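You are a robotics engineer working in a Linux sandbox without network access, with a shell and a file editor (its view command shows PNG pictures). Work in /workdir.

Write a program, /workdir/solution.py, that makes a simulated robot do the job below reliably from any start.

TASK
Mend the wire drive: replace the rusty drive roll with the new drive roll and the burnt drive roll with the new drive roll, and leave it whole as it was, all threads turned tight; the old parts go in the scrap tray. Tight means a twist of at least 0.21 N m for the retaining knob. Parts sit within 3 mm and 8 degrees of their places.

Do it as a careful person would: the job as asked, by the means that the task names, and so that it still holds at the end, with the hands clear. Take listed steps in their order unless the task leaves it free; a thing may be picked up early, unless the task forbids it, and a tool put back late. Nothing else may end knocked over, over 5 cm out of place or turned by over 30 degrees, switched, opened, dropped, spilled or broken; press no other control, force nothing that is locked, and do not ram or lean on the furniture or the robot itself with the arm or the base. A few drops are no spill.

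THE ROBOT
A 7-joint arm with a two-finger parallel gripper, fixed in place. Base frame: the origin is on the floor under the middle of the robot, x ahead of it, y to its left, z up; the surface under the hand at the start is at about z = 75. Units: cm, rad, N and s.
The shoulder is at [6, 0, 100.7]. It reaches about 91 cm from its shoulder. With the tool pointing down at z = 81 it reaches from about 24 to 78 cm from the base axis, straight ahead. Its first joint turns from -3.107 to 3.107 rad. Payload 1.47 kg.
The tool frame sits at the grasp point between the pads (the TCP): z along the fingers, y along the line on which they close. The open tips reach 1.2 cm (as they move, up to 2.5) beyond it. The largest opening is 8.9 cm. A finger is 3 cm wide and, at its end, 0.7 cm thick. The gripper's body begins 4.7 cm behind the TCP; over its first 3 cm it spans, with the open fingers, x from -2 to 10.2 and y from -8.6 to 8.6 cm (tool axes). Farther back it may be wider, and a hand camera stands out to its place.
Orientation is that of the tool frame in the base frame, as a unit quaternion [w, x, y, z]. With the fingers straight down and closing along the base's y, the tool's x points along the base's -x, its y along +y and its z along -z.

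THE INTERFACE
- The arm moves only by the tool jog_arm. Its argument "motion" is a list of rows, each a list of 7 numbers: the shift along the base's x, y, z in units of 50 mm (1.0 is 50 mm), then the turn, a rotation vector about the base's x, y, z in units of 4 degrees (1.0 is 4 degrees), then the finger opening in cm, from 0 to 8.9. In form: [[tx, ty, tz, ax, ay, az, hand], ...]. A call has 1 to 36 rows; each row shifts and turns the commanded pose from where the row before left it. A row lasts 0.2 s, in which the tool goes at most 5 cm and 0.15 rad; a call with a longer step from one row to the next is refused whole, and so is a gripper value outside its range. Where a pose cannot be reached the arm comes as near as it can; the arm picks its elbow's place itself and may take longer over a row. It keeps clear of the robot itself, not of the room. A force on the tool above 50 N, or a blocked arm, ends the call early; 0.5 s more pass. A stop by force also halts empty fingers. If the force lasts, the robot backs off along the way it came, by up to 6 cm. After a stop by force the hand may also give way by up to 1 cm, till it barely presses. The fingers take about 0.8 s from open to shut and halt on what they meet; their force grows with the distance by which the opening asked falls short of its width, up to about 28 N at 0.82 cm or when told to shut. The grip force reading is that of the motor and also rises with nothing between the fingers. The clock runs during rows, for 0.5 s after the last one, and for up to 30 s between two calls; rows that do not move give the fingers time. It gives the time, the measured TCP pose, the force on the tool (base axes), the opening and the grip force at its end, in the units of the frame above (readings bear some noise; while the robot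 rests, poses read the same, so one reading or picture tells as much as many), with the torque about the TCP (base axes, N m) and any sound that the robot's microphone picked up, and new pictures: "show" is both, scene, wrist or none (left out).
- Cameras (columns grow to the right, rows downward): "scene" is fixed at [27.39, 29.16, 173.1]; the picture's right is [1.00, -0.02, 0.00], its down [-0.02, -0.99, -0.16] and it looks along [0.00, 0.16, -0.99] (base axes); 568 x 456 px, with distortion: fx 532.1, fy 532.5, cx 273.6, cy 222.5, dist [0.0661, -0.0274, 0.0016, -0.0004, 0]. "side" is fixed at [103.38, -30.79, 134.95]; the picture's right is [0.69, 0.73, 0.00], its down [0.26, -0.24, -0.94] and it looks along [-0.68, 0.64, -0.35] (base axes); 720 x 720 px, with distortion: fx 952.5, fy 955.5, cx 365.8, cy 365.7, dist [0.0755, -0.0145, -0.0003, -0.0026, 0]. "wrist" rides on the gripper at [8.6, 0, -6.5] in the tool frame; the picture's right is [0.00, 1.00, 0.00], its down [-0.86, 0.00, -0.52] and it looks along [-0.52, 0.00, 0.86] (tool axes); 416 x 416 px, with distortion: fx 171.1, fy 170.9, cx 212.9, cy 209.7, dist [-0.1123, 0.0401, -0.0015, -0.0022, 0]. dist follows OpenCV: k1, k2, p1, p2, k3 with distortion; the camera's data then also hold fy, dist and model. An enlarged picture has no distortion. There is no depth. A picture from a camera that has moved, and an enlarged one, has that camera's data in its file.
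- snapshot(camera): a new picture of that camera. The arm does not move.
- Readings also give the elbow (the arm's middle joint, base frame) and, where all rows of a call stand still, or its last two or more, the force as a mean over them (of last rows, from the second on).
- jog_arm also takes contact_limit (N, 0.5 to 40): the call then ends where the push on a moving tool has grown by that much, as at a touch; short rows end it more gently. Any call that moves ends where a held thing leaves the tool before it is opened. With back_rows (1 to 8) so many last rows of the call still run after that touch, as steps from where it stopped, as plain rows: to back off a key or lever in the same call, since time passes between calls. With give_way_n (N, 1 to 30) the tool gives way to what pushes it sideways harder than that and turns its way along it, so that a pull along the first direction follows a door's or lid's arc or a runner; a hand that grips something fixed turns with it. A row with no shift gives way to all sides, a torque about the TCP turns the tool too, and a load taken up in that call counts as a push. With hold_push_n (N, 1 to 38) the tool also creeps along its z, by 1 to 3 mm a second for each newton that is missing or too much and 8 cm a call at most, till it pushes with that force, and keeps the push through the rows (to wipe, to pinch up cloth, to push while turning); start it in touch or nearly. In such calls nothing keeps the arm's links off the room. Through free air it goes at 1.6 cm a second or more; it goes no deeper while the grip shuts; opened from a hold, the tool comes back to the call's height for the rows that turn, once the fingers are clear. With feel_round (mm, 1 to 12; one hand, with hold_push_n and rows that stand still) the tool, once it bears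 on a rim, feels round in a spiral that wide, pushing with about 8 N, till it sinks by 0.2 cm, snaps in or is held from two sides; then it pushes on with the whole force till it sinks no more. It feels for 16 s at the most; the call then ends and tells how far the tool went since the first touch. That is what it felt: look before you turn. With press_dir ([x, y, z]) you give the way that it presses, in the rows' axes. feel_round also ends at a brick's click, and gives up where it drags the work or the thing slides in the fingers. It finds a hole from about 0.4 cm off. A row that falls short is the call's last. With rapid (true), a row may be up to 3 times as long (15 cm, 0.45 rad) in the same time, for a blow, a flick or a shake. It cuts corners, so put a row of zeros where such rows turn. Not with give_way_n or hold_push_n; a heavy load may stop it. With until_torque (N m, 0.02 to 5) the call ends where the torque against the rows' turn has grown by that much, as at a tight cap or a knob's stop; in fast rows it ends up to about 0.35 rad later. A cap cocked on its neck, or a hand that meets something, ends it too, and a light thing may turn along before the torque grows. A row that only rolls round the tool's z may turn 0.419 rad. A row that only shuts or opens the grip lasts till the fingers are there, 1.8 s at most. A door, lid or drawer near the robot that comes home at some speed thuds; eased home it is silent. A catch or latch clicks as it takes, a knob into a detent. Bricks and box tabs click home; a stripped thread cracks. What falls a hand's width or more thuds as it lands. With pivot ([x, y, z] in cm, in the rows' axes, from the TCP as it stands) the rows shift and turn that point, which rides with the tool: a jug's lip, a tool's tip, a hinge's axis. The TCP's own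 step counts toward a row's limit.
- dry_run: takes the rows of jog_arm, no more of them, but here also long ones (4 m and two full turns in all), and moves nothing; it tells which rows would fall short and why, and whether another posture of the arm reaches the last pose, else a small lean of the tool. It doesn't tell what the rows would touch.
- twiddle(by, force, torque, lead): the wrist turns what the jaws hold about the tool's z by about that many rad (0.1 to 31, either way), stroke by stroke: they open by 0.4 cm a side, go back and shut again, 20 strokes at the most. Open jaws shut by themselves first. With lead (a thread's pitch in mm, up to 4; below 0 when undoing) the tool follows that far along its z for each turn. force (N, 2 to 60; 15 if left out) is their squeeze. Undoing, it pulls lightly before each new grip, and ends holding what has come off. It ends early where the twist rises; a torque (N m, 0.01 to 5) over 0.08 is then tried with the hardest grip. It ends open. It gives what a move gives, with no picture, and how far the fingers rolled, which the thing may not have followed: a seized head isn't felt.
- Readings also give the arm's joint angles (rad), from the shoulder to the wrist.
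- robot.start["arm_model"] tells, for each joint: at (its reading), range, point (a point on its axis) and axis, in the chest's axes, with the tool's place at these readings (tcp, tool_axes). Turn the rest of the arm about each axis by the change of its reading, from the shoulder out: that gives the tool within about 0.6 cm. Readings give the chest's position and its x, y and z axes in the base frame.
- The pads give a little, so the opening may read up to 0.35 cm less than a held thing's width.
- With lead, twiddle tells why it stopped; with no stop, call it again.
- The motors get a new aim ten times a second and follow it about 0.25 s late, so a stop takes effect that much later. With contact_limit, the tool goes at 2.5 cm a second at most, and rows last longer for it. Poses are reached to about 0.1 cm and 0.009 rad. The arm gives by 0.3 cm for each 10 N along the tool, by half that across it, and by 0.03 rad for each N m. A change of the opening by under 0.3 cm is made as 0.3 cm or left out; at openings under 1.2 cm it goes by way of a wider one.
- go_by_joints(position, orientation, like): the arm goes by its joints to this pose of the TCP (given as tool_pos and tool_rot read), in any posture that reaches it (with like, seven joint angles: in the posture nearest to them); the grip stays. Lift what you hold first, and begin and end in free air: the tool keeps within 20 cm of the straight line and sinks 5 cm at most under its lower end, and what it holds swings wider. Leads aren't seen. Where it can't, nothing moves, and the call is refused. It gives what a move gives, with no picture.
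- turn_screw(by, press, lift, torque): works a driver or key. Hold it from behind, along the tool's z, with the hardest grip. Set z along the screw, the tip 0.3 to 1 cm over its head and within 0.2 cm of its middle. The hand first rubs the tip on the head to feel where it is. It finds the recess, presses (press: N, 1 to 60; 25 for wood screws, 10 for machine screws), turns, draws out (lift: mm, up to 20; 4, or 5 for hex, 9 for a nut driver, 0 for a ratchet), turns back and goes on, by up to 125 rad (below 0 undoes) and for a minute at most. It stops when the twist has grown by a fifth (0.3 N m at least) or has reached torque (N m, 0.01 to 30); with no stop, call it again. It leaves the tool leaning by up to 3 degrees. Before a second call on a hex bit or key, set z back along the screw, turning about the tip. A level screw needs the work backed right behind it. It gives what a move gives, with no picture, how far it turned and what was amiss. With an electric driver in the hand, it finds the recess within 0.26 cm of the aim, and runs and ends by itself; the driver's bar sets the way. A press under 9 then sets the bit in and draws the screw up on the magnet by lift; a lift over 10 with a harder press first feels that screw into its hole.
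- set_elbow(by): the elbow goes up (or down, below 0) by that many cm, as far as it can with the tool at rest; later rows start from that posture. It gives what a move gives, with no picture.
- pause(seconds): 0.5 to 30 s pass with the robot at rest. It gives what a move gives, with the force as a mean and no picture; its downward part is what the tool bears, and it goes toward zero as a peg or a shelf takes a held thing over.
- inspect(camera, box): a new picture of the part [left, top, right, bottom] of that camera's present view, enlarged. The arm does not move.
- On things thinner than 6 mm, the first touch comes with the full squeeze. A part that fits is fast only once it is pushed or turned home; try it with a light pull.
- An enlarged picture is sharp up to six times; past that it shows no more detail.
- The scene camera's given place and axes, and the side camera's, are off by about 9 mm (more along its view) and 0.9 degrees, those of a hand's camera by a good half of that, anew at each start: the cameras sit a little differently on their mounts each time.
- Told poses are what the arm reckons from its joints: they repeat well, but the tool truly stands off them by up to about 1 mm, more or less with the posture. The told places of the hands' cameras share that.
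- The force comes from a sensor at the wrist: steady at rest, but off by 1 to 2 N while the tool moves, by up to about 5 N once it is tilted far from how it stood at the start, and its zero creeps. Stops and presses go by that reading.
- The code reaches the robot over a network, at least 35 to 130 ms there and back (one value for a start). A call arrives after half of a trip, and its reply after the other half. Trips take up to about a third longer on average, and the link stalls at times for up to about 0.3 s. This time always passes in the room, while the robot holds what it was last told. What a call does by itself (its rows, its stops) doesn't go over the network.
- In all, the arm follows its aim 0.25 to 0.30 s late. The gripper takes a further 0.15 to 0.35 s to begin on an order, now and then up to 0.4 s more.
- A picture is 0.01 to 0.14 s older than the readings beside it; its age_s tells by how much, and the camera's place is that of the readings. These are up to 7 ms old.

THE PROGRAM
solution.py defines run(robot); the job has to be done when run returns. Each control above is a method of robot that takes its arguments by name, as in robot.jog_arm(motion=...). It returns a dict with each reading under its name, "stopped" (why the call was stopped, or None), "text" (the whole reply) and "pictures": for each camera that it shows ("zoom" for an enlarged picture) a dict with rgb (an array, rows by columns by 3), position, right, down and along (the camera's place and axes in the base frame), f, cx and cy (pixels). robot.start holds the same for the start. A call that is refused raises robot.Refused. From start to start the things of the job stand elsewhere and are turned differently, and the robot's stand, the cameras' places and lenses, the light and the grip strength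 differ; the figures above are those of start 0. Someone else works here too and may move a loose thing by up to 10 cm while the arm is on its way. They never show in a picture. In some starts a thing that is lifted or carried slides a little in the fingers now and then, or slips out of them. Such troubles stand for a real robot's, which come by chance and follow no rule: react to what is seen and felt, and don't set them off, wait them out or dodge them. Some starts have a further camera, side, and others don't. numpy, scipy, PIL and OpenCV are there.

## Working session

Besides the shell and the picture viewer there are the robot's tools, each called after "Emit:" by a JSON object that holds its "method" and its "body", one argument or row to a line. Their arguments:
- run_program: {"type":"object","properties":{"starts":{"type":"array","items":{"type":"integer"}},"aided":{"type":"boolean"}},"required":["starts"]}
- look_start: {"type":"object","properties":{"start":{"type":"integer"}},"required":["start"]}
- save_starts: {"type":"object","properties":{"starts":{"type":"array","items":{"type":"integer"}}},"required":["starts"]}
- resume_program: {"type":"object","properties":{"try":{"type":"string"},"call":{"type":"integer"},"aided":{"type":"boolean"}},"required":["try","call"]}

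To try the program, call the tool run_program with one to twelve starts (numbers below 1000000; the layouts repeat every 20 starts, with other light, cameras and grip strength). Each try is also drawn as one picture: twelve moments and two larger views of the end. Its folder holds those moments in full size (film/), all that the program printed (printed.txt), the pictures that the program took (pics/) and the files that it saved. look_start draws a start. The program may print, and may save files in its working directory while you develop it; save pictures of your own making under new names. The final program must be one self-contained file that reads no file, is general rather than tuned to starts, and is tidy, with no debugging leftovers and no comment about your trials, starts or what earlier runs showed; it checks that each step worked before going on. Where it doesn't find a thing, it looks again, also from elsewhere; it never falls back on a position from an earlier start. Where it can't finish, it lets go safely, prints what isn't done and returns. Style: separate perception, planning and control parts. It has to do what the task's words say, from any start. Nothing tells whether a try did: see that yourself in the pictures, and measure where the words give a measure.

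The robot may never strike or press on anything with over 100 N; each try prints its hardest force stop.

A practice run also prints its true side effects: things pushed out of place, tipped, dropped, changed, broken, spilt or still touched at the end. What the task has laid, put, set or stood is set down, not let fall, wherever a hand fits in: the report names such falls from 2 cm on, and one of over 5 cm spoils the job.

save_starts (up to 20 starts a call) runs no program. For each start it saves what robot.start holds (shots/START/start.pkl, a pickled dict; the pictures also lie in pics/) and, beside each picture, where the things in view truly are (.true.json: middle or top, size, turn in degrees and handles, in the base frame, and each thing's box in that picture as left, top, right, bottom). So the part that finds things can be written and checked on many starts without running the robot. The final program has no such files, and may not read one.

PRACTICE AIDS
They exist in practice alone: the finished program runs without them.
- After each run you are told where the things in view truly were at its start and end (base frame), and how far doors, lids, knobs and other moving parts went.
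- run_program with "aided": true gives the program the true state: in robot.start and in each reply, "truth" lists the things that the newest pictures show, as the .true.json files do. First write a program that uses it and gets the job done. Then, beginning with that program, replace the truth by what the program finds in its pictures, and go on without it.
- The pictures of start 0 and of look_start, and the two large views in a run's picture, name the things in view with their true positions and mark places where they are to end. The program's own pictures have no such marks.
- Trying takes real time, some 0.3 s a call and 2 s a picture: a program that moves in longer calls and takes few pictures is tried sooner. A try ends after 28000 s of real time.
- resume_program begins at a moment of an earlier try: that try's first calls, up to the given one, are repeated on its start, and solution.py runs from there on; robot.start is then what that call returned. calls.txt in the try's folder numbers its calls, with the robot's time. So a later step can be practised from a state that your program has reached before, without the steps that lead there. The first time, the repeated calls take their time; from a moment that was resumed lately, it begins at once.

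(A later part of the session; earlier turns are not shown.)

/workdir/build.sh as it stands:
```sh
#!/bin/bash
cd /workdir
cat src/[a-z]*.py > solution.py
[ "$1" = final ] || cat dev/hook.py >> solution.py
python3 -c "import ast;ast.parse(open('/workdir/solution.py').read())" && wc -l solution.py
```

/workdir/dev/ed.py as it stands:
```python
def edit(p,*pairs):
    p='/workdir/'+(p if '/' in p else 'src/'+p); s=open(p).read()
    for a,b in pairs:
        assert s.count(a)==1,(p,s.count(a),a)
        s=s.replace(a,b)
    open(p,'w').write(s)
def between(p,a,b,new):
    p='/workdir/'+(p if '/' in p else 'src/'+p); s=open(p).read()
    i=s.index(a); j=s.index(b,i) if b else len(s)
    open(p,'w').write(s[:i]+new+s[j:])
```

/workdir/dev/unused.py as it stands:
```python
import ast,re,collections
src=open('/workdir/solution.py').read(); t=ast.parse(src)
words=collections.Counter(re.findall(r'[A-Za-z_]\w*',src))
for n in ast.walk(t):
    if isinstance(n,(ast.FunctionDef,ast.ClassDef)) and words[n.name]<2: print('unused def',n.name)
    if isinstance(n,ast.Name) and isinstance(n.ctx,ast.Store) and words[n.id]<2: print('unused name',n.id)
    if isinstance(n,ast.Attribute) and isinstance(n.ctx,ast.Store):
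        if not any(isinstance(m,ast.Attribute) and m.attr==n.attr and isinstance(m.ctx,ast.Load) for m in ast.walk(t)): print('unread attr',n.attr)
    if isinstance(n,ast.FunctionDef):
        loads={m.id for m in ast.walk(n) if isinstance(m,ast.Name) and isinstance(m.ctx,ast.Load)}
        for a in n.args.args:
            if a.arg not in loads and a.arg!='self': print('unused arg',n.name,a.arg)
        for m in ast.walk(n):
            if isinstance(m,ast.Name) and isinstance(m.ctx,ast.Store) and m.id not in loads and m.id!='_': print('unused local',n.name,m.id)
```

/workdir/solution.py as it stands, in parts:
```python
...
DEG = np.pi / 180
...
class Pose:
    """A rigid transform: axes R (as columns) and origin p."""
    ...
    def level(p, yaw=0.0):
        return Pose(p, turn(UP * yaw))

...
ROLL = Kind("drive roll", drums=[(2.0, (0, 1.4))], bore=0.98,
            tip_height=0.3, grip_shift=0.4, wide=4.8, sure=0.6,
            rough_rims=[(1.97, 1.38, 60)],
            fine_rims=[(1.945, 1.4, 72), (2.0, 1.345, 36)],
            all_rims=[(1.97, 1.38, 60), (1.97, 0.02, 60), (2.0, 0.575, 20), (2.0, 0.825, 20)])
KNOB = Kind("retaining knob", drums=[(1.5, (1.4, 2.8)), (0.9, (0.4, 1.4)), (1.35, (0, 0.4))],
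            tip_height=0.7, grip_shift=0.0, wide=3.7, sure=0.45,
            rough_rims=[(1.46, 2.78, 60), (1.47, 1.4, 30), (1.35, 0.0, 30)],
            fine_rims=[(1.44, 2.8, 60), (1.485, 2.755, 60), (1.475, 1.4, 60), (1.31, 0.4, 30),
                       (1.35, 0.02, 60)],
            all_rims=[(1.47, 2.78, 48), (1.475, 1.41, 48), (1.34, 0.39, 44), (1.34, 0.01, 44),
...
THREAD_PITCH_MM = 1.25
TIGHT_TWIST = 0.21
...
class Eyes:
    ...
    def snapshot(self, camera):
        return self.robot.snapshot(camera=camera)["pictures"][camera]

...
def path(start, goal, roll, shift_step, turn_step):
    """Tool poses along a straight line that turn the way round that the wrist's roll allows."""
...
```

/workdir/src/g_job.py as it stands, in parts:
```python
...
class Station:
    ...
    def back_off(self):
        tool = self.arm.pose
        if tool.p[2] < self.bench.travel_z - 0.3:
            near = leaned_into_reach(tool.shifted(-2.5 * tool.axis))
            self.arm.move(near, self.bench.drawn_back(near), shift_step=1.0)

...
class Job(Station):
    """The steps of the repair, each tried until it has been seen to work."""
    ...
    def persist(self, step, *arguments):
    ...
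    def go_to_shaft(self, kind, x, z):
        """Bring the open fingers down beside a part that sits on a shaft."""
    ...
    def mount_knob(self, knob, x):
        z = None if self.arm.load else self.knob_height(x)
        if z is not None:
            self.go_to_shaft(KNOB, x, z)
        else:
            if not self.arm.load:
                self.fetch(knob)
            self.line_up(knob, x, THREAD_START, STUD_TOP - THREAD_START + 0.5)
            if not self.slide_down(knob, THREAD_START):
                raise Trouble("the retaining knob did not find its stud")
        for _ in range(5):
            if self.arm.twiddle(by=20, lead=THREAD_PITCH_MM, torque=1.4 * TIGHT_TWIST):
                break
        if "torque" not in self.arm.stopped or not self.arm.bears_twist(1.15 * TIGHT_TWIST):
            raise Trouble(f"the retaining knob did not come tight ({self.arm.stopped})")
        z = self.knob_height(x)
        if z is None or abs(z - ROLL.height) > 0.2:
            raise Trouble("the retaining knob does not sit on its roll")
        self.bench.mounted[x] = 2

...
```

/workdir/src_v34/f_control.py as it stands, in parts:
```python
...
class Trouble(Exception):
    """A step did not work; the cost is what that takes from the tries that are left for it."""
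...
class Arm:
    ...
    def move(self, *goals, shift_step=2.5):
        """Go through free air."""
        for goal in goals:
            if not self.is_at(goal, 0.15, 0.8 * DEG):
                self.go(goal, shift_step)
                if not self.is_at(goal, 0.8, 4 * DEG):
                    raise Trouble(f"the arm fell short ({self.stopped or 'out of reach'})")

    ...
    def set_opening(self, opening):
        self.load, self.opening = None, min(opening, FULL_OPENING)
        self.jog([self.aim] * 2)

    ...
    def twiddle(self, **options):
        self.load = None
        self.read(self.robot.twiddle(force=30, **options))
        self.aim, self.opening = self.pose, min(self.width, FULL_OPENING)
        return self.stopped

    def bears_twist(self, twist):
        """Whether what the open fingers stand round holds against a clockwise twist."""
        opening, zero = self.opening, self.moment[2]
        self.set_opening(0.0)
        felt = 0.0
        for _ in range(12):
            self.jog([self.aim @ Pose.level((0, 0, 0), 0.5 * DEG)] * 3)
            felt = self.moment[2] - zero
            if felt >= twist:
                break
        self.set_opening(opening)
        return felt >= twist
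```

```bash
cd /workdir && python3 - <<'EOF'
import sys; sys.path.insert(0,'dev')
from ed import edit, between
between('f_control.py','    def bears_twist(',None,'''    def firm_up(self, steps=8, step=4 * DEG):
        """Give what the open fingers stand round a last clockwise stroke with the hardest grip.

        Tells the twist that it bore, in N m.
        """
        opening, end, twists = self.opening, self.aim, []
        self.move(end @ Pose.level((0, 0, 0), -steps * step))
        zero = self.moment[2]
        self.set_opening(0.0)
        for _ in range(steps):
            self.jog([self.aim @ Pose.level((0, 0, 0), step)])
            twists.append(self.moment[2] - zero)
        self.set_opening(opening)
        return float(np.median(twists))
''')
edit('g_job.py',("""        if "torque" not in self.arm.stopped or not self.arm.bears_twist(1.15 * TIGHT_TWIST):
            raise Trouble(f"the retaining knob did not come tight ({self.arm.stopped})")
""","""        if "torque" not in self.arm.stopped:
            raise Trouble(f"the retaining knob did not run home ({self.arm.stopped})")
        if self.arm.firm_up() < 1.15 * TIGHT_TWIST:
            raise Trouble("the retaining knob did not come tight")
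"""))
EOF
./build.sh final && cat >> solution.py <<'EOF'


def run(robot):
    job = Job(robot)
    job.persist(job.survey)
    for x in list(job.bench.mounted):
        job.go_to_shaft(KNOB, x, ROLL.height)
        here = job.arm.pose.p
        def kn():
            s = robot.snapshot(camera='wrist')
            c = [t for t in s['truth'] if 'retaining' in t['name']]
            return min(c, key=lambda t: np.linalg.norm(np.array(t['centre'][:2]) - here[:2]))['yaw']
        y0 = kn()
        job.arm.twiddle(by=20, lead=THREAD_PITCH_MM, torque=1.4 * TIGHT_TWIST)
        out = ['tw %d' % (kn() - y0)]
        jog = job.arm.jog
        def spy(poses, **o):
            jog(poses, **o); out.append('%d:%.2f' % (kn() - y0, job.arm.moment[2]))
        job.arm.jog = spy
        t = job.arm.firm_up()
        job.arm.jog = jog
        print(' '.join(out), '=> %.2f' % t)
        job.back_off()
EOF
```

```text
2057 solution.py
```

Emit:
{"method": "run_program", "body": {
  "starts": [129,133,146,152],
  "aided": true
}}

```text
start 129: the program ran to its end; ended at 142 s after 100 calls; force stops 0; side effects: none; picture: runs/043_start129/film.png
truly, at the start (base frame, cm): new drive roll middle [15.7, 45.1, 75.7], turned 5.0 degrees; new drive roll middle [14.4, 55.9, 75.7], turned 90.0 degrees; retaining knob middle [27.3, 52.3, 83.6], turned 0.0 degrees; retaining knob middle [35.7, 52.3, 83.6], turned 0.0 degrees; rusty drive roll middle [27.3, 52.3, 81.5], turned 0.0 degrees; burnt drive roll middle [35.7, 52.3, 81.5], turned 0.0 degrees; scrap tray top [49.1, 56.0, 75.4], turned 0.0 degrees; wire drive middle [31.5, 56.5, 79.8], turned 0.0 degrees; scrap tray middle [49.1, 56.0, 76.2], turned 0.0 degrees; red valve knob middle [5.2, 48.0, 75.9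], turned 0.0 degrees; red float middle [8.3, 53.5, 75.9], turned 0.0 degrees
truly, at the end (base frame, cm): new drive roll middle [15.7, 45.1, 75.7], turned 5.0 degrees; new drive roll middle [14.4, 55.9, 75.7], turned 90.0 degrees; retaining knob middle [27.3, 52.3, 83.6], turned -23.0 degrees; retaining knob middle [35.7, 52.3, 83.6], turned -23.0 degrees; rusty drive roll middle [27.3, 52.3, 81.5], turned 0.0 degrees; burnt drive roll middle [35.7, 52.3, 81.5], turned 0.0 degrees; scrap tray top [49.1, 56.0, 75.4], turned 0.0 degrees; wire drive middle [31.5, 56.5, 79.8], turned 0.0 degrees; scrap tray middle [49.1, 56.0, 76.2], turned 0.0 degrees; wire drive leaflet middle [33.5, 79.2, 87.3], turned 0.0 degrees; red float middle [8.3, 53.5, 75.9], turned 0.0 degrees; bracket web middle [64.2, 59.0, 78.1], turned 90.0 degrees; tube cover middle [7.5, 64.0, 80.1], turned 0.0 degrees; bracket top middle [64.2, 44.5, 76.3], turned 90.0 degrees; red valve knob middle [5.2, 48.0, 75.9], turned 0.0 degrees; hose tail middle [4.3, 58.0, 77.5], turned 0.0 degrees
tw -14 -14:0.00 -14:-0.12 -18:0.52 -20:0.59 -22:0.67 -22:0.54 -22:0.43 -23:0.41 -23:0.44 -23:0.46 -23:0.00 => 0.49
tw -15 -15:0.01 -15:0.06 -18:0.49 -21:0.62 -22:0.58 -22:0.45 -23:0.43 -23:0.38 -23:0.42 -23:0.57 -23:-0.01 => 0.46

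start 133: the program ran to its end; ended at 136 s after 100 calls; force stops 0; side effects: none; picture: runs/043_start133/film.png
truly, at the start (base frame, cm): new drive roll middle [5.0, 47.7, 75.4], turned 82.0 degrees; new drive roll middle [11.1, 66.2, 75.7], turned 30.0 degrees; retaining knob middle [22.3, 57.3, 83.6], turned 0.0 degrees; retaining knob middle [30.7, 57.3, 83.6], turned 0.0 degrees; rusty drive roll middle [22.3, 57.3, 81.5], turned 0.0 degrees; burnt drive roll middle [30.7, 57.3, 81.5], turned 0.0 degrees; scrap tray top [44.1, 61.0, 75.4], turned 0.0 degrees; bracket top middle [59.2, 49.5, 76.3], turned 90.0 degrees
truly, at the end (base frame, cm): new drive roll middle [5.0, 47.7, 75.4], turned 82.0 degrees; new drive roll middle [11.1, 66.2, 75.7], turned 30.0 degrees; retaining knob middle [22.3, 57.3, 83.6], turned -23.0 degrees; retaining knob middle [30.7, 57.3, 83.6], turned -23.0 degrees; rusty drive roll middle [22.3, 57.3, 81.5], turned 0.0 degrees; burnt drive roll middle [30.7, 57.3, 81.5], turned 0.0 degrees; scrap tray top [44.1, 61.0, 75.4], turned 0.0 degrees; wire drive middle [26.5, 61.5, 79.8], turned 0.0 degrees; scrap tray middle [44.1, 61.0, 76.2], turned 0.0 degrees; wire drive leaflet middle [28.5, 84.2, 87.3], turned 0.0 degrees; red float middle [3.3, 58.5, 75.9], turned 0.0 degrees; bracket web middle [59.2, 64.0, 78.1], turned 90.0 degrees; tube cover middle [2.5, 69.0, 80.1], turned 0.0 degrees; bracket top middle [59.2, 49.5, 76.3], turned 90.0 degrees; red valve knob middle [0.2, 53.0, 75.9], turned 0.0 degrees; hose tail middle [-0.7, 63.0, 77.5], turned 0.0 degrees
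tw -13 -13:0.01 -13:0.02 -16:0.39 -19:0.55 -21:0.57 -22:0.52 -22:0.56 -23:0.49 -23:0.35 -23:0.41 -23:0.01 => 0.49
tw -19 -19:0.01 -19:0.00 -19:0.45 -19:0.43 -19:0.56 -21:0.55 -22:0.56 -22:0.54 -23:0.46 -23:0.34 -23:0.01 => 0.49

start 146: the program ran to its end; ended at 136 s after 100 calls; force stops 0; side effects: none; picture: runs/043_start146/film.png
truly, at the start (base frame, cm): new drive roll middle [28.1, 29.1, 75.7], turned -46.0 degrees; new drive roll middle [32.0, 35.6, 75.5], turned 38.0 degrees; retaining knob middle [38.6, 21.2, 83.6], turned -45.0 degrees; retaining knob middle [44.5, 15.3, 83.6], turned -45.0 degrees; rusty drive roll middle [38.6, 21.2, 81.5], turned -45.0 degrees; burnt drive roll middle [44.5, 15.3, 81.5], turned -45.0 degrees; scrap tray top [56.6, 8.4, 75.4], turned -45.0 degrees; tube cover middle [32.9, 43.5, 80.1], turned -45.0 degrees; hose tail middle [26.4, 41.5, 77.5], turned -45.0 degrees; flow tube middle [28.9, 48.6, 79.2], turned -45.0 degrees; flow meter block middle [12.7, 48.1, 78.3], turned -45.0 degrees; red float middle [26.0, 35.5, 75.9], turned -45.0 degrees; red valve knob middle [19.9, 33.8, 75.9], turned -45.0 degrees; pressure gauge middle [20.9, 56.2, 77.5], turned -45.0 degrees; flow meter leaflet middle [31.2, 66.6, 87.3], turned -45.0 degrees; sintered filter middle [14.7, 58.8, 75.9], turned -45.0 degrees
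truly, at the end (base frame, cm): new drive roll middle [28.1, 29.1, 75.7], turned -46.0 degrees; new drive roll middle [32.0, 35.6, 75.5], turned 38.0 degrees; retaining knob middle [38.6, 21.2, 83.6], turned -68.0 degrees; retaining knob middle [44.5, 15.3, 83.6], turned -68.0 degrees; rusty drive roll middle [38.6, 21.2, 81.5], turned -45.0 degrees; burnt drive roll middle [44.5, 15.3, 81.5], turned -45.0 degrees; scrap tray top [56.6, 8.4, 75.4], turned -45.0 degrees; wire drive middle [44.5, 21.2, 79.8], turned -45.0 degrees; scrap tray middle [56.6, 8.4, 76.2], turned -45.0 degrees; wire drive leaflet middle [62.0, 35.8, 87.3], turned -45.0 degrees; red float middle [26.0, 35.5, 75.9], turned -45.0 degrees; bracket web middle [69.4, -0.1, 78.1], turned 45.0 degrees; tube cover middle [32.9, 43.5, 80.1], turned -45.0 degrees; bracket top middle [59.2, -10.4, 76.3], turned 45.0 degrees; red valve knob middle [19.9, 33.8, 75.9], turned -45.0 degrees; hose tail middle [26.4, 41.5, 77.5], turned -45.0 degrees
tw -15 -15:0.00 -15:0.14 -18:0.50 -20:0.49 -22:0.56 -22:0.53 -22:0.48 -22:0.45 -22:0.45 -23:0.59 -23:-0.01 => 0.49
tw -14 -14:0.00 -14:0.08 -17:0.43 -19:0.59 -21:0.65 -22:0.57 -23:0.53 -23:0.49 -23:0.38 -23:0.49 -23:0.01 => 0.51

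start 152: the program ran to its end; ended at 144 s after 100 calls; force stops 0; side effects: none; picture: runs/043_start152/film.png
truly, at the start (base frame, cm): new drive roll middle [25.7, 31.3, 75.5], turned -52.0 degrees; new drive roll middle [35.9, 37.8, 75.7], turned -119.0 degrees; retaining knob middle [42.1, 24.7, 83.6], turned -45.0 degrees; retaining knob middle [48.1, 18.8, 83.6], turned -45.0 degrees; rusty drive roll middle [42.1, 24.7, 81.5], turned -45.0 degrees; burnt drive roll middle [48.1, 18.8, 81.5], turned -45.0 degrees; scrap tray top [60.2, 11.9, 75.4], turned -45.0 degrees; wire drive middle [48.1, 24.7, 79.8], turned -45.0 degrees; scrap tray middle [60.2, 11.9, 76.2], turned -45.0 degrees; bracket top middle [62.7, -6.9, 76.3], turned 45.0 degrees; bracket web middle [73.0, 3.4, 78.1], turned 45.0 degrees; wire drive leaflet middle [65.5, 39.1, 87.3], turned -46.0 degrees; bracket foot middle [71.9, -10.4, 76.3], turned 45.0 degrees; red float middle [29.6, 39.0, 75.9], turned -45.0 degrees
truly, at the end (base frame, cm): new drive roll middle [25.7, 31.3, 75.5], turned -52.0 degrees; new drive roll middle [35.9, 37.8, 75.7], turned -119.0 degrees; retaining knob middle [42.1, 24.7, 83.6], turned -68.0 degrees; retaining knob middle [48.1, 18.8, 83.6], turned -68.0 degrees; rusty drive roll middle [42.1, 24.7, 81.5], turned -45.0 degrees; burnt drive roll middle [48.1, 18.8, 81.5], turned -45.0 degrees; scrap tray top [60.2, 11.9, 75.4], turned -45.0 degrees; wire drive middle [48.1, 24.7, 79.8], turned -45.0 degrees; scrap tray middle [60.2, 11.9, 76.2], turned -45.0 degrees; wire drive leaflet middle [65.5, 39.1, 87.3], turned -46.0 degrees; red float middle [29.6, 39.0, 75.9], turned -45.0 degrees; bracket web middle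 [73.0, 3.4, 78.1], turned 45.0 degrees; tube cover middle [36.4, 47.0, 80.1], turned -45.0 degrees; bracket top middle [62.7, -6.9, 76.3], turned 45.0 degrees; red valve knob middle [23.5, 37.3, 75.9], turned -45.0 degrees; hose tail middle [29.9, 45.0, 77.5], turned -45.0 degrees
tw -20 -20:0.01 -20:-0.23 -20:0.47 -21:0.41 -21:0.53 -21:0.65 -23:0.57 -23:0.46 -23:0.48 -23:0.39 -23:0.01 => 0.46
tw -16 -16:0.01 -16:0.13 -19:0.56 -21:0.63 -22:0.58 -22:0.54 -22:0.51 -23:0.39 -23:0.34 -23:0.60 -23:0.01 => 0.54
```

```bash
cd /workdir && ./build.sh final && awk 'length>100' solution.py | wc -l && python3 dev/unused.py; cp solution.py solution_final_044.py; rm -rf src_v35; cp -r src src_v35; tail -12 solution.py
```

```text
2057 solution.py
0
unused def __matmul__
unused def __call__
unused def __add__
unused def __len__


def run(robot):
    job = Job(robot)
    try:
        job.run()
    except (Trouble, robot.Refused) as trouble:
        print(f"Stopped: {trouble}. Not done: {', '.join(job.left) or 'drawing the hand away'}.")
        try:
            job.persist(job.let_go)
        except (Trouble, robot.Refused) as trouble:
            print(f"The hand could not be cleared: {trouble}.")
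```

Emit:
{"method": "run_program", "body": {
  "starts": [161,163,166,167,168,170,172,174,175,176,179,180]
}}

```text
start 161: the program ran to its end; ended at 1320 s after 357 calls; force stops 0; side effects: none; picture: runs/044_start161/film.png
truly, at the start (base frame, cm): new drive roll middle [3.8, 67.9, 75.7], turned 73.0 degrees; new drive roll middle [6.1, 57.8, 75.6], turned -159.0 degrees; retaining knob middle [22.3, 62.3, 83.6], turned 0.0 degrees; retaining knob middle [30.7, 62.3, 83.6], turned 0.0 degrees; rusty drive roll middle [22.3, 62.3, 81.5], turned 0.0 degrees; burnt drive roll middle [30.7, 62.3, 81.5], turned 0.0 degrees; scrap tray top [44.1, 66.0, 75.4], turned 0.0 degrees
truly, at the end (base frame, cm): new drive roll middle [22.3, 62.3, 81.5], turned -60.0 degrees; new drive roll middle [30.8, 62.3, 81.5], turned 120.0 degrees; retaining knob middle [22.3, 62.3, 83.6], turned -41.0 degrees; retaining knob middle [30.7, 62.3, 83.6], turned 6.0 degrees; rusty drive roll middle [43.9, 69.1, 76.1], turned -80.0 degrees; burnt drive roll middle [43.7, 63.3, 76.1], turned 90.0 degrees; scrap tray top [44.1, 66.0, 75.4], turned 0.0 degrees; wire drive middle [26.5, 66.5, 79.8], turned 0.0 degrees; scrap tray middle [44.1, 66.0, 76.2], turned 0.0 degrees; red float middle [3.3, 63.5, 75.9], turned 0.0 degrees; red valve knob middle [0.2, 58.0, 75.9], turned 0.0 degrees; tube cover middle [2.5, 74.0, 80.1], turned 0.0 degrees; hose tail middle [-0.7, 68.0, 77.5], turned 0.0 degrees; wire drive leaflet middle [28.8, 89.4, 87.3], turned 1.0 degrees; bracket top middle [59.2, 54.5, 76.3], turned 90.0 degrees; bracket web middle [59.2, 69.0, 78.1], turned 90.0 degrees
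the fingers met something beside the drive roll; trying again

start 163: the program ran to its end; ended at 1246 s after 325 calls; force stops 0; side effects: none; picture: runs/044_start163/film.png
truly, at the start (base frame, cm): new drive roll middle [16.2, 46.9, 75.2], turned 46.0 degrees; new drive roll middle [9.3, 59.9, 75.7], turned -111.0 degrees; retaining knob middle [22.3, 57.3, 83.6], turned 0.0 degrees; retaining knob middle [30.7, 57.3, 83.6], turned 0.0 degrees; rusty drive roll middle [22.3, 57.3, 81.5], turned 0.0 degrees; burnt drive roll middle [30.7, 57.3, 81.5], turned 0.0 degrees; scrap tray top [44.1, 61.0, 75.4], turned 0.0 degrees; red valve knob middle [0.2, 53.0, 75.9], turned 0.0 degrees; wire drive middle [26.5, 61.5, 79.8], turned 0.0 degrees; red float middle [3.3, 58.5, 75.9], turned 0.0 degrees; hose tail middle [-0.7, 63.0, 77.5], turned 0.0 degrees
truly, at the end (base frame, cm): new drive roll middle [22.3, 57.3, 81.5], turned 60.0 degrees; new drive roll middle [30.8, 57.3, 81.5], turned 120.0 degrees; retaining knob middle [22.3, 57.3, 83.6], turned -24.0 degrees; retaining knob middle [30.7, 57.3, 83.6], turned -17.0 degrees; rusty drive roll middle [43.9, 64.0, 76.1], turned -70.0 degrees; burnt drive roll middle [43.9, 58.2, 76.1], turned -60.0 degrees; scrap tray top [44.1, 61.0, 75.4], turned 0.0 degrees; wire drive middle [26.5, 61.5, 79.8], turned 0.0 degrees; scrap tray middle [44.1, 61.0, 76.2], turned 0.0 degrees; red float middle [3.3, 58.5, 75.9], turned 0.0 degrees; red valve knob middle [0.2, 53.0, 75.9], turned 0.0 degrees; tube cover middle [2.5, 69.0, 80.1], turned 0.0 degrees; hose tail middle [-0.7, 63.0, 77.5], turned 0.0 degrees; wire drive leaflet middle [28.5, 84.2, 87.3], turned 0.0 degrees; bracket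 top middle [59.2, 49.5, 76.3], turned 90.0 degrees; bracket web middle [59.2, 64.0, 78.1], turned 90.0 degrees

start 166: the program ran to its end; ended at 1295 s after 357 calls; force stops 0; side effects: none; picture: runs/044_start166/film.png
truly, at the start (base frame, cm): new drive roll middle [28.1, 29.1, 75.7], turned -46.0 degrees; new drive roll middle [32.0, 35.6, 75.5], turned 38.0 degrees; retaining knob middle [38.6, 21.2, 83.6], turned -45.0 degrees; retaining knob middle [44.5, 15.3, 83.6], turned -45.0 degrees; rusty drive roll middle [38.6, 21.2, 81.5], turned -45.0 degrees; burnt drive roll middle [44.5, 15.3, 81.5], turned -45.0 degrees; scrap tray top [56.6, 8.4, 75.4], turned -45.0 degrees; tube cover middle [32.9, 43.5, 80.1], turned -45.0 degrees; wire drive middle [44.5, 21.2, 79.8], turned -45.0 degrees; red float middle [26.0, 35.5, 75.9], turned -45.0 degrees; hose tail middle [26.4, 41.5, 77.5], turned -45.0 degrees; red valve knob middle [19.9, 33.8, 75.9], turned -45.0 degrees; flow tube middle [28.9, 48.6, 79.2], turned -45.0 degrees; wire drive leaflet middle [62.0, 35.8, 87.3], turned -45.0 degrees
truly, at the end (base frame, cm): new drive roll middle [38.6, 21.2, 81.5], turned -165.0 degrees; new drive roll middle [44.5, 15.3, 81.5], turned -45.0 degrees; retaining knob middle [38.6, 21.2, 83.6], turned -19.0 degrees; retaining knob middle [44.5, 15.3, 83.6], turned -21.0 degrees; rusty drive roll middle [58.7, 10.4, 76.1], turned -110.0 degrees; burnt drive roll middle [54.6, 6.4, 76.1], turned -100.0 degrees; scrap tray top [56.6, 8.4, 75.4], turned -45.0 degrees; wire drive middle [44.5, 21.2, 79.8], turned -45.0 degrees; scrap tray middle [56.6, 8.4, 76.2], turned -45.0 degrees; red float middle [26.0, 35.5, 75.9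], turned -45.0 degrees; red valve knob middle [19.9, 33.8, 75.9], turned -45.0 degrees; tube cover middle [32.9, 43.5, 80.1], turned -45.0 degrees; hose tail middle [26.4, 41.5, 77.5], turned -45.0 degrees; wire drive leaflet middle [62.0, 35.8, 87.3], turned -45.0 degrees; bracket top middle [59.2, -10.4, 76.3], turned 45.0 degrees; bracket web middle [69.4, -0.1, 78.1], turned 45.0 degrees
the new drive roll needs a new grip; trying again

start 167: the program ran to its end; ended at 1249 s after 327 calls; force stops 0; side effects: none; picture: runs/044_start167/film.png
truly, at the start (base frame, cm): new drive roll middle [14.5, 37.0, 75.3], turned -66.0 degrees; new drive roll middle [17.5, 54.9, 75.7], turned 91.0 degrees; retaining knob middle [27.3, 47.3, 83.6], turned 0.0 degrees; retaining knob middle [35.7, 47.3, 83.6], turned 0.0 degrees; rusty drive roll middle [27.3, 47.3, 81.5], turned 0.0 degrees; burnt drive roll middle [35.7, 47.3, 81.5], turned 0.0 degrees; scrap tray top [49.1, 51.0, 75.4], turned 0.0 degrees; red valve knob middle [5.2, 43.0, 75.9], turned 0.0 degrees; red float middle [8.3, 48.5, 75.9], turned 0.0 degrees; tube cover middle [7.5, 59.0, 80.1], turned 0.0 degrees; wire drive middle [31.5, 51.5, 79.8], turned 0.0 degrees; hose tail middle [4.3, 53.0, 77.5], turned 0.0 degrees; flow tube middle [1.0, 59.8, 79.2], turned 0.0 degrees; flow meter block middle [-10.0, 48.0, 78.3], turned 0.0 degrees
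truly, at the end (base frame, cm): new drive roll middle [27.3, 47.3, 81.5], turned -60.0 degrees; new drive roll middle [35.7, 47.3, 81.5], turned -180.0 degrees; retaining knob middle [27.3, 47.3, 83.6], turned -23.0 degrees; retaining knob middle [35.7, 47.3, 83.6], turned -68.0 degrees; rusty drive roll middle [48.9, 54.0, 76.1], turned -70.0 degrees; burnt drive roll middle [48.8, 48.3, 76.1], turned -60.0 degrees; scrap tray top [49.1, 51.0, 75.4], turned 0.0 degrees; wire drive middle [31.5, 51.5, 79.8], turned 0.0 degrees; scrap tray middle [49.1, 51.0, 76.2], turned 0.0 degrees; red float middle [8.3, 48.5, 75.9], turned 0.0 degrees; red valve knob middle [5.2, 43.0, 75.9], turned 0.0 degrees; tube cover middle [7.5, 59.0, 80.1], turned 0.0 degrees; hose tail middle [4.3, 53.0, 77.5], turned 0.0 degrees; wire drive leaflet middle [33.5, 74.2, 87.3], turned 0.0 degrees; bracket top middle [64.2, 39.5, 76.3], turned 90.0 degrees; bracket web middle [64.2, 54.0, 78.1], turned 90.0 degrees

start 168: the program ran to its end; ended at 1305 s after 348 calls; force stops 0; side effects: none; picture: runs/044_start168/film.png
truly, at the start (base frame, cm): new drive roll middle [0.3, 42.9, 75.5], turned 170.0 degrees; new drive roll middle [1.9, 56.3, 75.7], turned -125.0 degrees; retaining knob middle [12.3, 52.3, 83.6], turned 0.0 degrees; retaining knob middle [20.7, 52.3, 83.6], turned 0.0 degrees; rusty drive roll middle [12.3, 52.3, 81.5], turned 0.0 degrees; burnt drive roll middle [20.7, 52.3, 81.5], turned 0.0 degrees; scrap tray top [34.1, 56.0, 75.4], turned 0.0 degrees; red valve knob middle [-9.8, 48.0, 75.9], turned 0.0 degrees; flow meter block middle [-25.0, 53.0, 78.3], turned 0.0 degrees; red float middle [-6.7, 53.5, 75.9], turned 0.0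 degrees; hose tail middle [-10.7, 58.0, 77.5], turned 0.0 degrees; tube cover middle [-7.5, 64.0, 80.1], turned 0.0 degrees; flow tube middle [-14.0, 64.8, 79.2], turned 0.0 degrees; pressure gauge middle [-25.0, 64.5, 77.5], turned 0.0 degrees
truly, at the end (base frame, cm): new drive roll middle [20.7, 52.3, 81.5], turned -180.0 degrees; new drive roll middle [12.3, 52.3, 81.5], turned 0.0 degrees; retaining knob middle [12.3, 52.3, 83.6], turned -78.0 degrees; retaining knob middle [20.7, 52.3, 83.6], turned -65.0 degrees; rusty drive roll middle [33.9, 58.9, 76.1], turned -70.0 degrees; burnt drive roll middle [33.9, 53.1, 76.1], turned -60.0 degrees; scrap tray top [34.1, 56.0, 75.4], turned 0.0 degrees; wire drive middle [16.5, 56.5, 79.8], turned 0.0 degrees; scrap tray middle [34.1, 56.0, 76.2], turned 0.0 degrees; red float middle [-6.7, 53.5, 75.9], turned 0.0 degrees; red valve knob middle [-9.8, 48.0, 75.9], turned 0.0 degrees; tube cover middle [-7.5, 64.0, 80.1], turned 0.0 degrees; hose tail middle [-10.7, 58.0, 77.5], turned 0.0 degrees; wire drive leaflet middle [18.5, 79.2, 87.3], turned 0.0 degrees; bracket top middle [49.2, 44.5, 76.3], turned 90.0 degrees; bracket web middle [49.2, 59.0, 78.1], turned 90.0 degrees
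the new drive roll is no longer where it was; trying again

start 170: the program ran to its end; ended at 1337 s after 357 calls; force stops 0; side effects: none; picture: runs/044_start170/film.png
truly, at the start (base frame, cm): new drive roll middle [13.0, 42.2, 75.3], turned -82.0 degrees; new drive roll middle [1.4, 46.6, 75.7], turned 58.0 degrees; retaining knob middle [17.3, 52.3, 83.6], turned 0.0 degrees; retaining knob middle [25.7, 52.3, 83.6], turned 0.0 degrees; rusty drive roll middle [17.3, 52.3, 81.5], turned 0.0 degrees; burnt drive roll middle [25.7, 52.3, 81.5], turned 0.0 degrees; scrap tray top [39.1, 56.0, 75.4], turned 0.0 degrees; bracket top middle [54.2, 44.5, 76.3], turned 90.0 degrees
truly, at the end (base frame, cm): new drive roll middle [25.8, 52.3, 81.5], turned -120.0 degrees; new drive roll middle [17.3, 52.3, 81.5], turned -60.0 degrees; retaining knob middle [17.3, 52.3, 83.6], turned 14.0 degrees; retaining knob middle [25.7, 52.3, 83.6], turned 16.0 degrees; rusty drive roll middle [39.0, 58.9, 76.1], turned 70.0 degrees; burnt drive roll middle [38.8, 53.3, 76.1], turned -60.0 degrees; scrap tray top [39.1, 56.0, 75.4], turned 0.0 degrees; wire drive middle [21.5, 56.5, 79.8], turned 0.0 degrees; scrap tray middle [39.1, 56.0, 76.2], turned 0.0 degrees; red float middle [-1.7, 53.5, 75.9], turned 0.0 degrees; red valve knob middle [-4.8, 48.0, 75.9], turned 0.0 degrees; tube cover middle [-2.5, 64.0, 80.1], turned 0.0 degrees; hose tail middle [-5.7, 58.0, 77.5], turned 0.0 degrees; wire drive leaflet middle [23.5, 79.2, 87.3], turned 0.0 degrees; bracket top middle [54.2, 44.5, 76.3], turned 90.0 degrees; bracket web middle [54.2, 59.0, 78.1], turned 90.0 degrees
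the new drive roll needs a new grip; trying again

start 172: the program ran to its end; ended at 1240 s after 326 calls; force stops 0; side effects: none; picture: runs/044_start172/film.png
truly, at the start (base frame, cm): new drive roll middle [25.7, 31.3, 75.5], turned -52.0 degrees; new drive roll middle [35.9, 37.8, 75.7], turned -119.0 degrees; retaining knob middle [42.1, 24.7, 83.6], turned -45.0 degrees; retaining knob middle [48.1, 18.8, 83.6], turned -45.0 degrees; rusty drive roll middle [42.1, 24.7, 81.5], turned -45.0 degrees; burnt drive roll middle [48.1, 18.8, 81.5], turned -45.0 degrees; scrap tray top [60.2, 11.9, 75.4], turned -45.0 degrees; tube cover middle [36.4, 47.0, 80.1], turned -45.0 degrees; hose tail middle [29.9, 45.0, 77.5], turned -45.0 degrees; red float middle [29.6, 39.0, 75.9], turned -45.0 degrees; flow tube middle [32.4, 52.2, 79.2], turned -45.0 degrees; red valve knob middle [23.5, 37.3, 75.9], turned -45.0 degrees; flow meter block middle [16.3, 51.6, 78.3], turned -45.0 degrees; pressure gauge middle [24.4, 59.8, 77.5], turned -45.0 degrees; wire drive middle [48.1, 24.7, 79.8], turned -45.0 degrees; flow meter leaflet middle [34.8, 70.1, 87.3], turned -45.0 degrees
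truly, at the end (base frame, cm): new drive roll middle [42.1, 24.8, 81.5], turned -165.0 degrees; new drive roll middle [48.1, 18.8, 81.5], turned 135.0 degrees; retaining knob middle [42.1, 24.7, 83.6], turned -21.0 degrees; retaining knob middle [48.1, 18.8, 83.6], turned -18.0 degrees; rusty drive roll middle [62.3, 14.2, 76.1], turned -110.0 degrees; burnt drive roll middle [58.1, 10.2, 76.1], turned -100.0 degrees; scrap tray top [60.2, 11.9, 75.4], turned -45.0 degrees; wire drive middle [48.1, 24.7, 79.8], turned -45.0 degrees; scrap tray middle [60.2, 11.9, 76.2], turned -45.0 degrees; red float middle [29.6, 39.0, 75.9], turned -45.0 degrees; red valve knob middle [23.5, 37.3, 75.9], turned -45.0 degrees; tube cover middle [36.4, 47.0, 80.1], turned -45.0 degrees; hose tail middle [29.9, 45.0, 77.5], turned -45.0 degrees; wire drive leaflet middle [65.5, 39.1, 87.3], turned -46.0 degrees; bracket top middle [62.7, -6.9, 76.3], turned 45.0 degrees; bracket web middle [73.0, 3.4, 78.1], turned 45.0 degrees

start 174: the program ran to its end; ended at 1236 s after 328 calls; force stops 0; side effects: none; picture: runs/044_start174/film.png
truly, at the start (base frame, cm): new drive roll middle [17.3, 52.0, 75.7], turned -84.0 degrees; new drive roll middle [14.4, 65.0, 75.7], turned -129.0 degrees; retaining knob middle [27.3, 52.3, 83.6], turned 0.0 degrees; retaining knob middle [35.7, 52.3, 83.6], turned 0.0 degrees; rusty drive roll middle [27.3, 52.3, 81.5], turned 0.0 degrees; burnt drive roll middle [35.7, 52.3, 81.5], turned 0.0 degrees; scrap tray top [49.1, 56.0, 75.4], turned 0.0 degrees; wire drive middle [31.5, 56.5, 79.8], turned 0.0 degrees; bracket top middle [64.2, 44.5, 76.3], turned 90.0 degrees; scrap tray middle [49.1, 56.0, 76.2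], turned 0.0 degrees
truly, at the end (base frame, cm): new drive roll middle [35.8, 52.3, 81.5], turned 180.0 degrees; new drive roll middle [27.4, 52.3, 81.5], turned 60.0 degrees; retaining knob middle [27.3, 52.3, 83.6], turned 22.0 degrees; retaining knob middle [35.7, 52.3, 83.6], turned 24.0 degrees; rusty drive roll middle [49.1, 58.8, 76.1], turned 70.0 degrees; burnt drive roll middle [48.9, 53.2, 76.1], turned -60.0 degrees; scrap tray top [49.1, 56.0, 75.4], turned 0.0 degrees; wire drive middle [31.5, 56.5, 79.8], turned 0.0 degrees; scrap tray middle [49.1, 56.0, 76.2], turned 0.0 degrees; red float middle [8.3, 53.5, 75.9], turned 0.0 degrees; red valve knob middle [5.2, 48.0, 75.9], turned 0.0 degrees; tube cover middle [7.5, 64.0, 80.1], turned 0.0 degrees; hose tail middle [4.3, 58.0, 77.5], turned 0.0 degrees; wire drive leaflet middle [33.5, 79.2, 87.3], turned 0.0 degrees; bracket top middle [64.2, 44.5, 76.3], turned 90.0 degrees; bracket web middle [64.2, 59.0, 78.1], turned 90.0 degrees

start 175: the program ran to its end; ended at 1268 s after 343 calls; force stops 0; side effects: none; picture: runs/044_start175/film.png
truly, at the start (base frame, cm): new drive roll middle [8.5, 46.9, 75.2], turned 139.0 degrees; new drive roll middle [0.9, 64.8, 75.7], turned 151.0 degrees; retaining knob middle [12.3, 57.3, 83.6], turned 0.0 degrees; retaining knob middle [20.7, 57.3, 83.6], turned 0.0 degrees; rusty drive roll middle [12.3, 57.3, 81.5], turned 0.0 degrees; burnt drive roll middle [20.7, 57.3, 81.5], turned 0.0 degrees; scrap tray top [34.1, 61.0, 75.4], turned 0.0 degrees; wire drive middle [16.5, 61.5, 79.8], turned 0.0 degrees; red float middle [-6.7, 58.5, 75.9], turned 0.0 degrees; red valve knob middle [-9.8, 53.0, 75.9], turned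 0.0 degrees; tube cover middle [-7.5, 69.0, 80.1], turned 0.0 degrees
truly, at the end (base frame, cm): new drive roll middle [20.8, 57.3, 81.5], turned 120.0 degrees; new drive roll middle [12.3, 57.3, 81.5], turned 60.0 degrees; retaining knob middle [12.3, 57.3, 83.6], turned 164.0 degrees; retaining knob middle [20.7, 57.3, 83.6], turned 18.0 degrees; rusty drive roll middle [34.0, 64.1, 76.1], turned -70.0 degrees; burnt drive roll middle [33.8, 58.3, 76.1], turned -60.0 degrees; scrap tray top [34.1, 61.0, 75.4], turned 0.0 degrees; wire drive middle [16.5, 61.5, 79.8], turned 0.0 degrees; scrap tray middle [34.1, 61.0, 76.2], turned 0.0 degrees; red float middle [-6.7, 58.5, 75.9], turned 0.0 degrees; red valve knob middle [-9.8, 53.0, 75.9], turned 0.0 degrees; tube cover middle [-7.5, 69.0, 80.1], turned 0.0 degrees; hose tail middle [-10.7, 63.0, 77.5], turned 0.0 degrees; wire drive leaflet middle [18.5, 84.2, 87.3], turned 0.0 degrees; bracket top middle [49.2, 49.5, 76.3], turned 90.0 degrees; bracket web middle [49.2, 64.0, 78.1], turned 90.0 degrees

start 176: the program ran to its end; ended at 1312 s after 361 calls; force stops 0; side effects: none; picture: runs/044_start176/film.png
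truly, at the start (base frame, cm): new drive roll middle [12.4, 47.4, 75.6], turned 92.0 degrees; new drive roll middle [37.8, 37.8, 75.4], turned 68.0 degrees; retaining knob middle [27.3, 47.3, 83.6], turned 0.0 degrees; retaining knob middle [35.7, 47.3, 83.6], turned 0.0 degrees; rusty drive roll middle [27.3, 47.3, 81.5], turned 0.0 degrees; burnt drive roll middle [35.7, 47.3, 81.5], turned 0.0 degrees; scrap tray top [49.1, 51.0, 75.4], turned 0.0 degrees; wire drive middle [31.5, 51.5, 79.8], turned 0.0 degrees; red valve knob middle [5.2, 43.0, 75.9], turned 0.0 degrees; red float middle [8.3, 48.5, 75.9], turned 0.0 degrees; hose tail middle [4.3, 53.0, 77.5], turned 0.0 degrees; tube cover middle [7.5, 59.0, 80.1], turned 0.0 degrees; scrap tray middle [49.1, 51.0, 76.2], turned 0.0 degrees
truly, at the end (base frame, cm): new drive roll middle [27.4, 47.3, 81.5], turned 0.0 degrees; new drive roll middle [35.8, 47.3, 81.5], turned 60.0 degrees; retaining knob middle [27.3, 47.3, 83.6], turned 22.0 degrees; retaining knob middle [35.7, 47.3, 83.6], turned -18.0 degrees; rusty drive roll middle [48.9, 54.0, 76.1], turned -70.0 degrees; burnt drive roll middle [49.0, 48.2, 76.1], turned -60.0 degrees; scrap tray top [49.1, 51.0, 75.4], turned 0.0 degrees; wire drive middle [31.5, 51.5, 79.8], turned 0.0 degrees; scrap tray middle [49.1, 51.0, 76.2], turned 0.0 degrees; red float middle [8.3, 48.5, 75.9], turned 0.0 degrees; red valve knob middle [5.2, 43.0, 75.9], turned 0.0 degrees; tube cover middle [7.5, 59.0, 80.1], turned 0.0 degrees; hose tail middle [4.3, 53.0, 77.5], turned 0.0 degrees; wire drive leaflet middle [33.5, 74.2, 87.3], turned 0.0 degrees; bracket top middle [64.2, 39.5, 76.3], turned 90.0 degrees; bracket web middle [64.2, 54.0, 78.1],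 turned 90.0 degrees
the new drive roll slipped out of the fingers; trying again

start 179: the program ran to its end; ended at 1250 s after 328 calls; force stops 0; side effects: none; picture: runs/044_start179/film.png
truly, at the start (base frame, cm): new drive roll middle [11.3, 60.5, 75.7], turned 10.0 degrees; new drive roll middle [12.4, 70.5, 75.7], turned -75.0 degrees; retaining knob middle [22.3, 62.3, 83.6], turned 0.0 degrees; retaining knob middle [30.7, 62.3, 83.6], turned 0.0 degrees; rusty drive roll middle [22.3, 62.3, 81.5], turned 0.0 degrees; burnt drive roll middle [30.7, 62.3, 81.5], turned 0.0 degrees; scrap tray top [44.1, 66.0, 75.4], turned 0.0 degrees; wire drive middle [26.5, 66.5, 79.8], turned 0.0 degrees; red valve knob middle [0.2, 58.0, 75.9], turned 0.0 degrees; red float middle [3.3, 63.5, 75.9], turned 0.0 degrees; hose tail middle [-0.7, 68.0, 77.5], turned 0.0 degrees; tube cover middle [2.5, 74.0, 80.1], turned 0.0 degrees
truly, at the end (base frame, cm): new drive roll middle [30.7, 62.3, 81.5], turned -120.0 degrees; new drive roll middle [22.3, 62.3, 81.5], turned 180.0 degrees; retaining knob middle [22.3, 62.3, 83.6], turned -20.0 degrees; retaining knob middle [30.7, 62.3, 83.6], turned -8.0 degrees; rusty drive roll middle [44.0, 69.3, 76.1], turned -77.0 degrees; burnt drive roll middle [44.0, 63.5, 76.1], turned -110.0 degrees; scrap tray top [44.1, 66.0, 75.4], turned 0.0 degrees; wire drive middle [26.5, 66.5, 79.8], turned 0.0 degrees; scrap tray middle [44.1, 66.0, 76.2], turned 0.0 degrees; red float middle [3.3, 63.5, 75.9], turned 0.0 degrees; red valve knob middle [0.2, 58.0, 75.9], turned 0.0 degrees; tube cover middle [2.5, 74.0, 80.1], turned 0.0 degrees; hose tail middle [-0.7, 68.0, 77.5], turned 0.0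 degrees; wire drive leaflet middle [28.5, 89.2, 87.3], turned 0.0 degrees; bracket top middle [59.2, 54.5, 76.3], turned 90.0 degrees; bracket web middle [59.2, 69.0, 78.1], turned 90.0 degrees

start 180: the program ran to its end; ended at 1237 s after 331 calls; force stops 0; side effects: none; picture: runs/044_start180/film.png
truly, at the start (base frame, cm): new drive roll middle [11.8, 41.4, 74.7], turned 65.0 degrees; new drive roll middle [11.7, 60.4, 75.7], turned 58.0 degrees; retaining knob middle [22.3, 52.3, 83.6], turned 0.0 degrees; retaining knob middle [30.7, 52.3, 83.6], turned 0.0 degrees; rusty drive roll middle [22.3, 52.3, 81.5], turned 0.0 degrees; burnt drive roll middle [30.7, 52.3, 81.5], turned 0.0 degrees; scrap tray top [44.1, 56.0, 75.4], turned 0.0 degrees; tube cover middle [2.5, 64.0, 80.1], turned 0.0 degrees; hose tail middle [-0.7, 58.0, 77.5], turned 0.0 degrees; flow meter block middle [-15.0, 53.0, 78.3], turned 0.0 degrees; flow tube middle [-4.0, 64.8, 79.2], turned 0.0 degrees; red valve knob middle [0.2, 48.0, 75.9], turned 0.0 degrees; red float middle [3.3, 53.5, 75.9], turned 0.0 degrees; pressure gauge middle [-15.0, 64.5, 77.5], turned 0.0 degrees; sintered filter middle [-21.2, 62.0, 75.9], turned 0.0 degrees; flow tube middle [-26.0, 64.8, 79.2], turned 0.0 degrees
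truly, at the end (base frame, cm): new drive roll middle [22.3, 52.3, 81.5], turned 60.0 degrees; new drive roll middle [30.7, 52.3, 81.5], turned 120.0 degrees; retaining knob middle [22.3, 52.3, 83.6], turned -10.0 degrees; retaining knob middle [30.7, 52.3, 83.6], turned -19.0 degrees; rusty drive roll middle [44.0, 59.0, 76.1], turned 60.0 degrees; burnt drive roll middle [44.0, 53.3, 76.1], turned -60.0 degrees; scrap tray top [44.1, 56.0, 75.4], turned 0.0 degrees; wire drive middle [26.5, 56.5, 79.8], turned 0.0 degrees; scrap tray middle [44.1, 56.0, 76.2], turned 0.0 degrees; red float middle [3.3, 53.5, 75.9], turned 0.0 degrees; red valve knob middle [0.2, 48.0, 75.9], turned 0.0 degrees; tube cover middle [2.5, 64.0, 80.1], turned 0.0 degrees; hose tail middle [-0.7, 58.0, 77.5], turned 0.0 degrees; wire drive leaflet middle [28.5, 79.2, 87.3], turned 0.0 degrees; bracket top middle [59.2, 44.5, 76.3], turned 90.0 degrees; bracket web middle [59.2, 59.0, 78.1], turned 90.0 degrees
```

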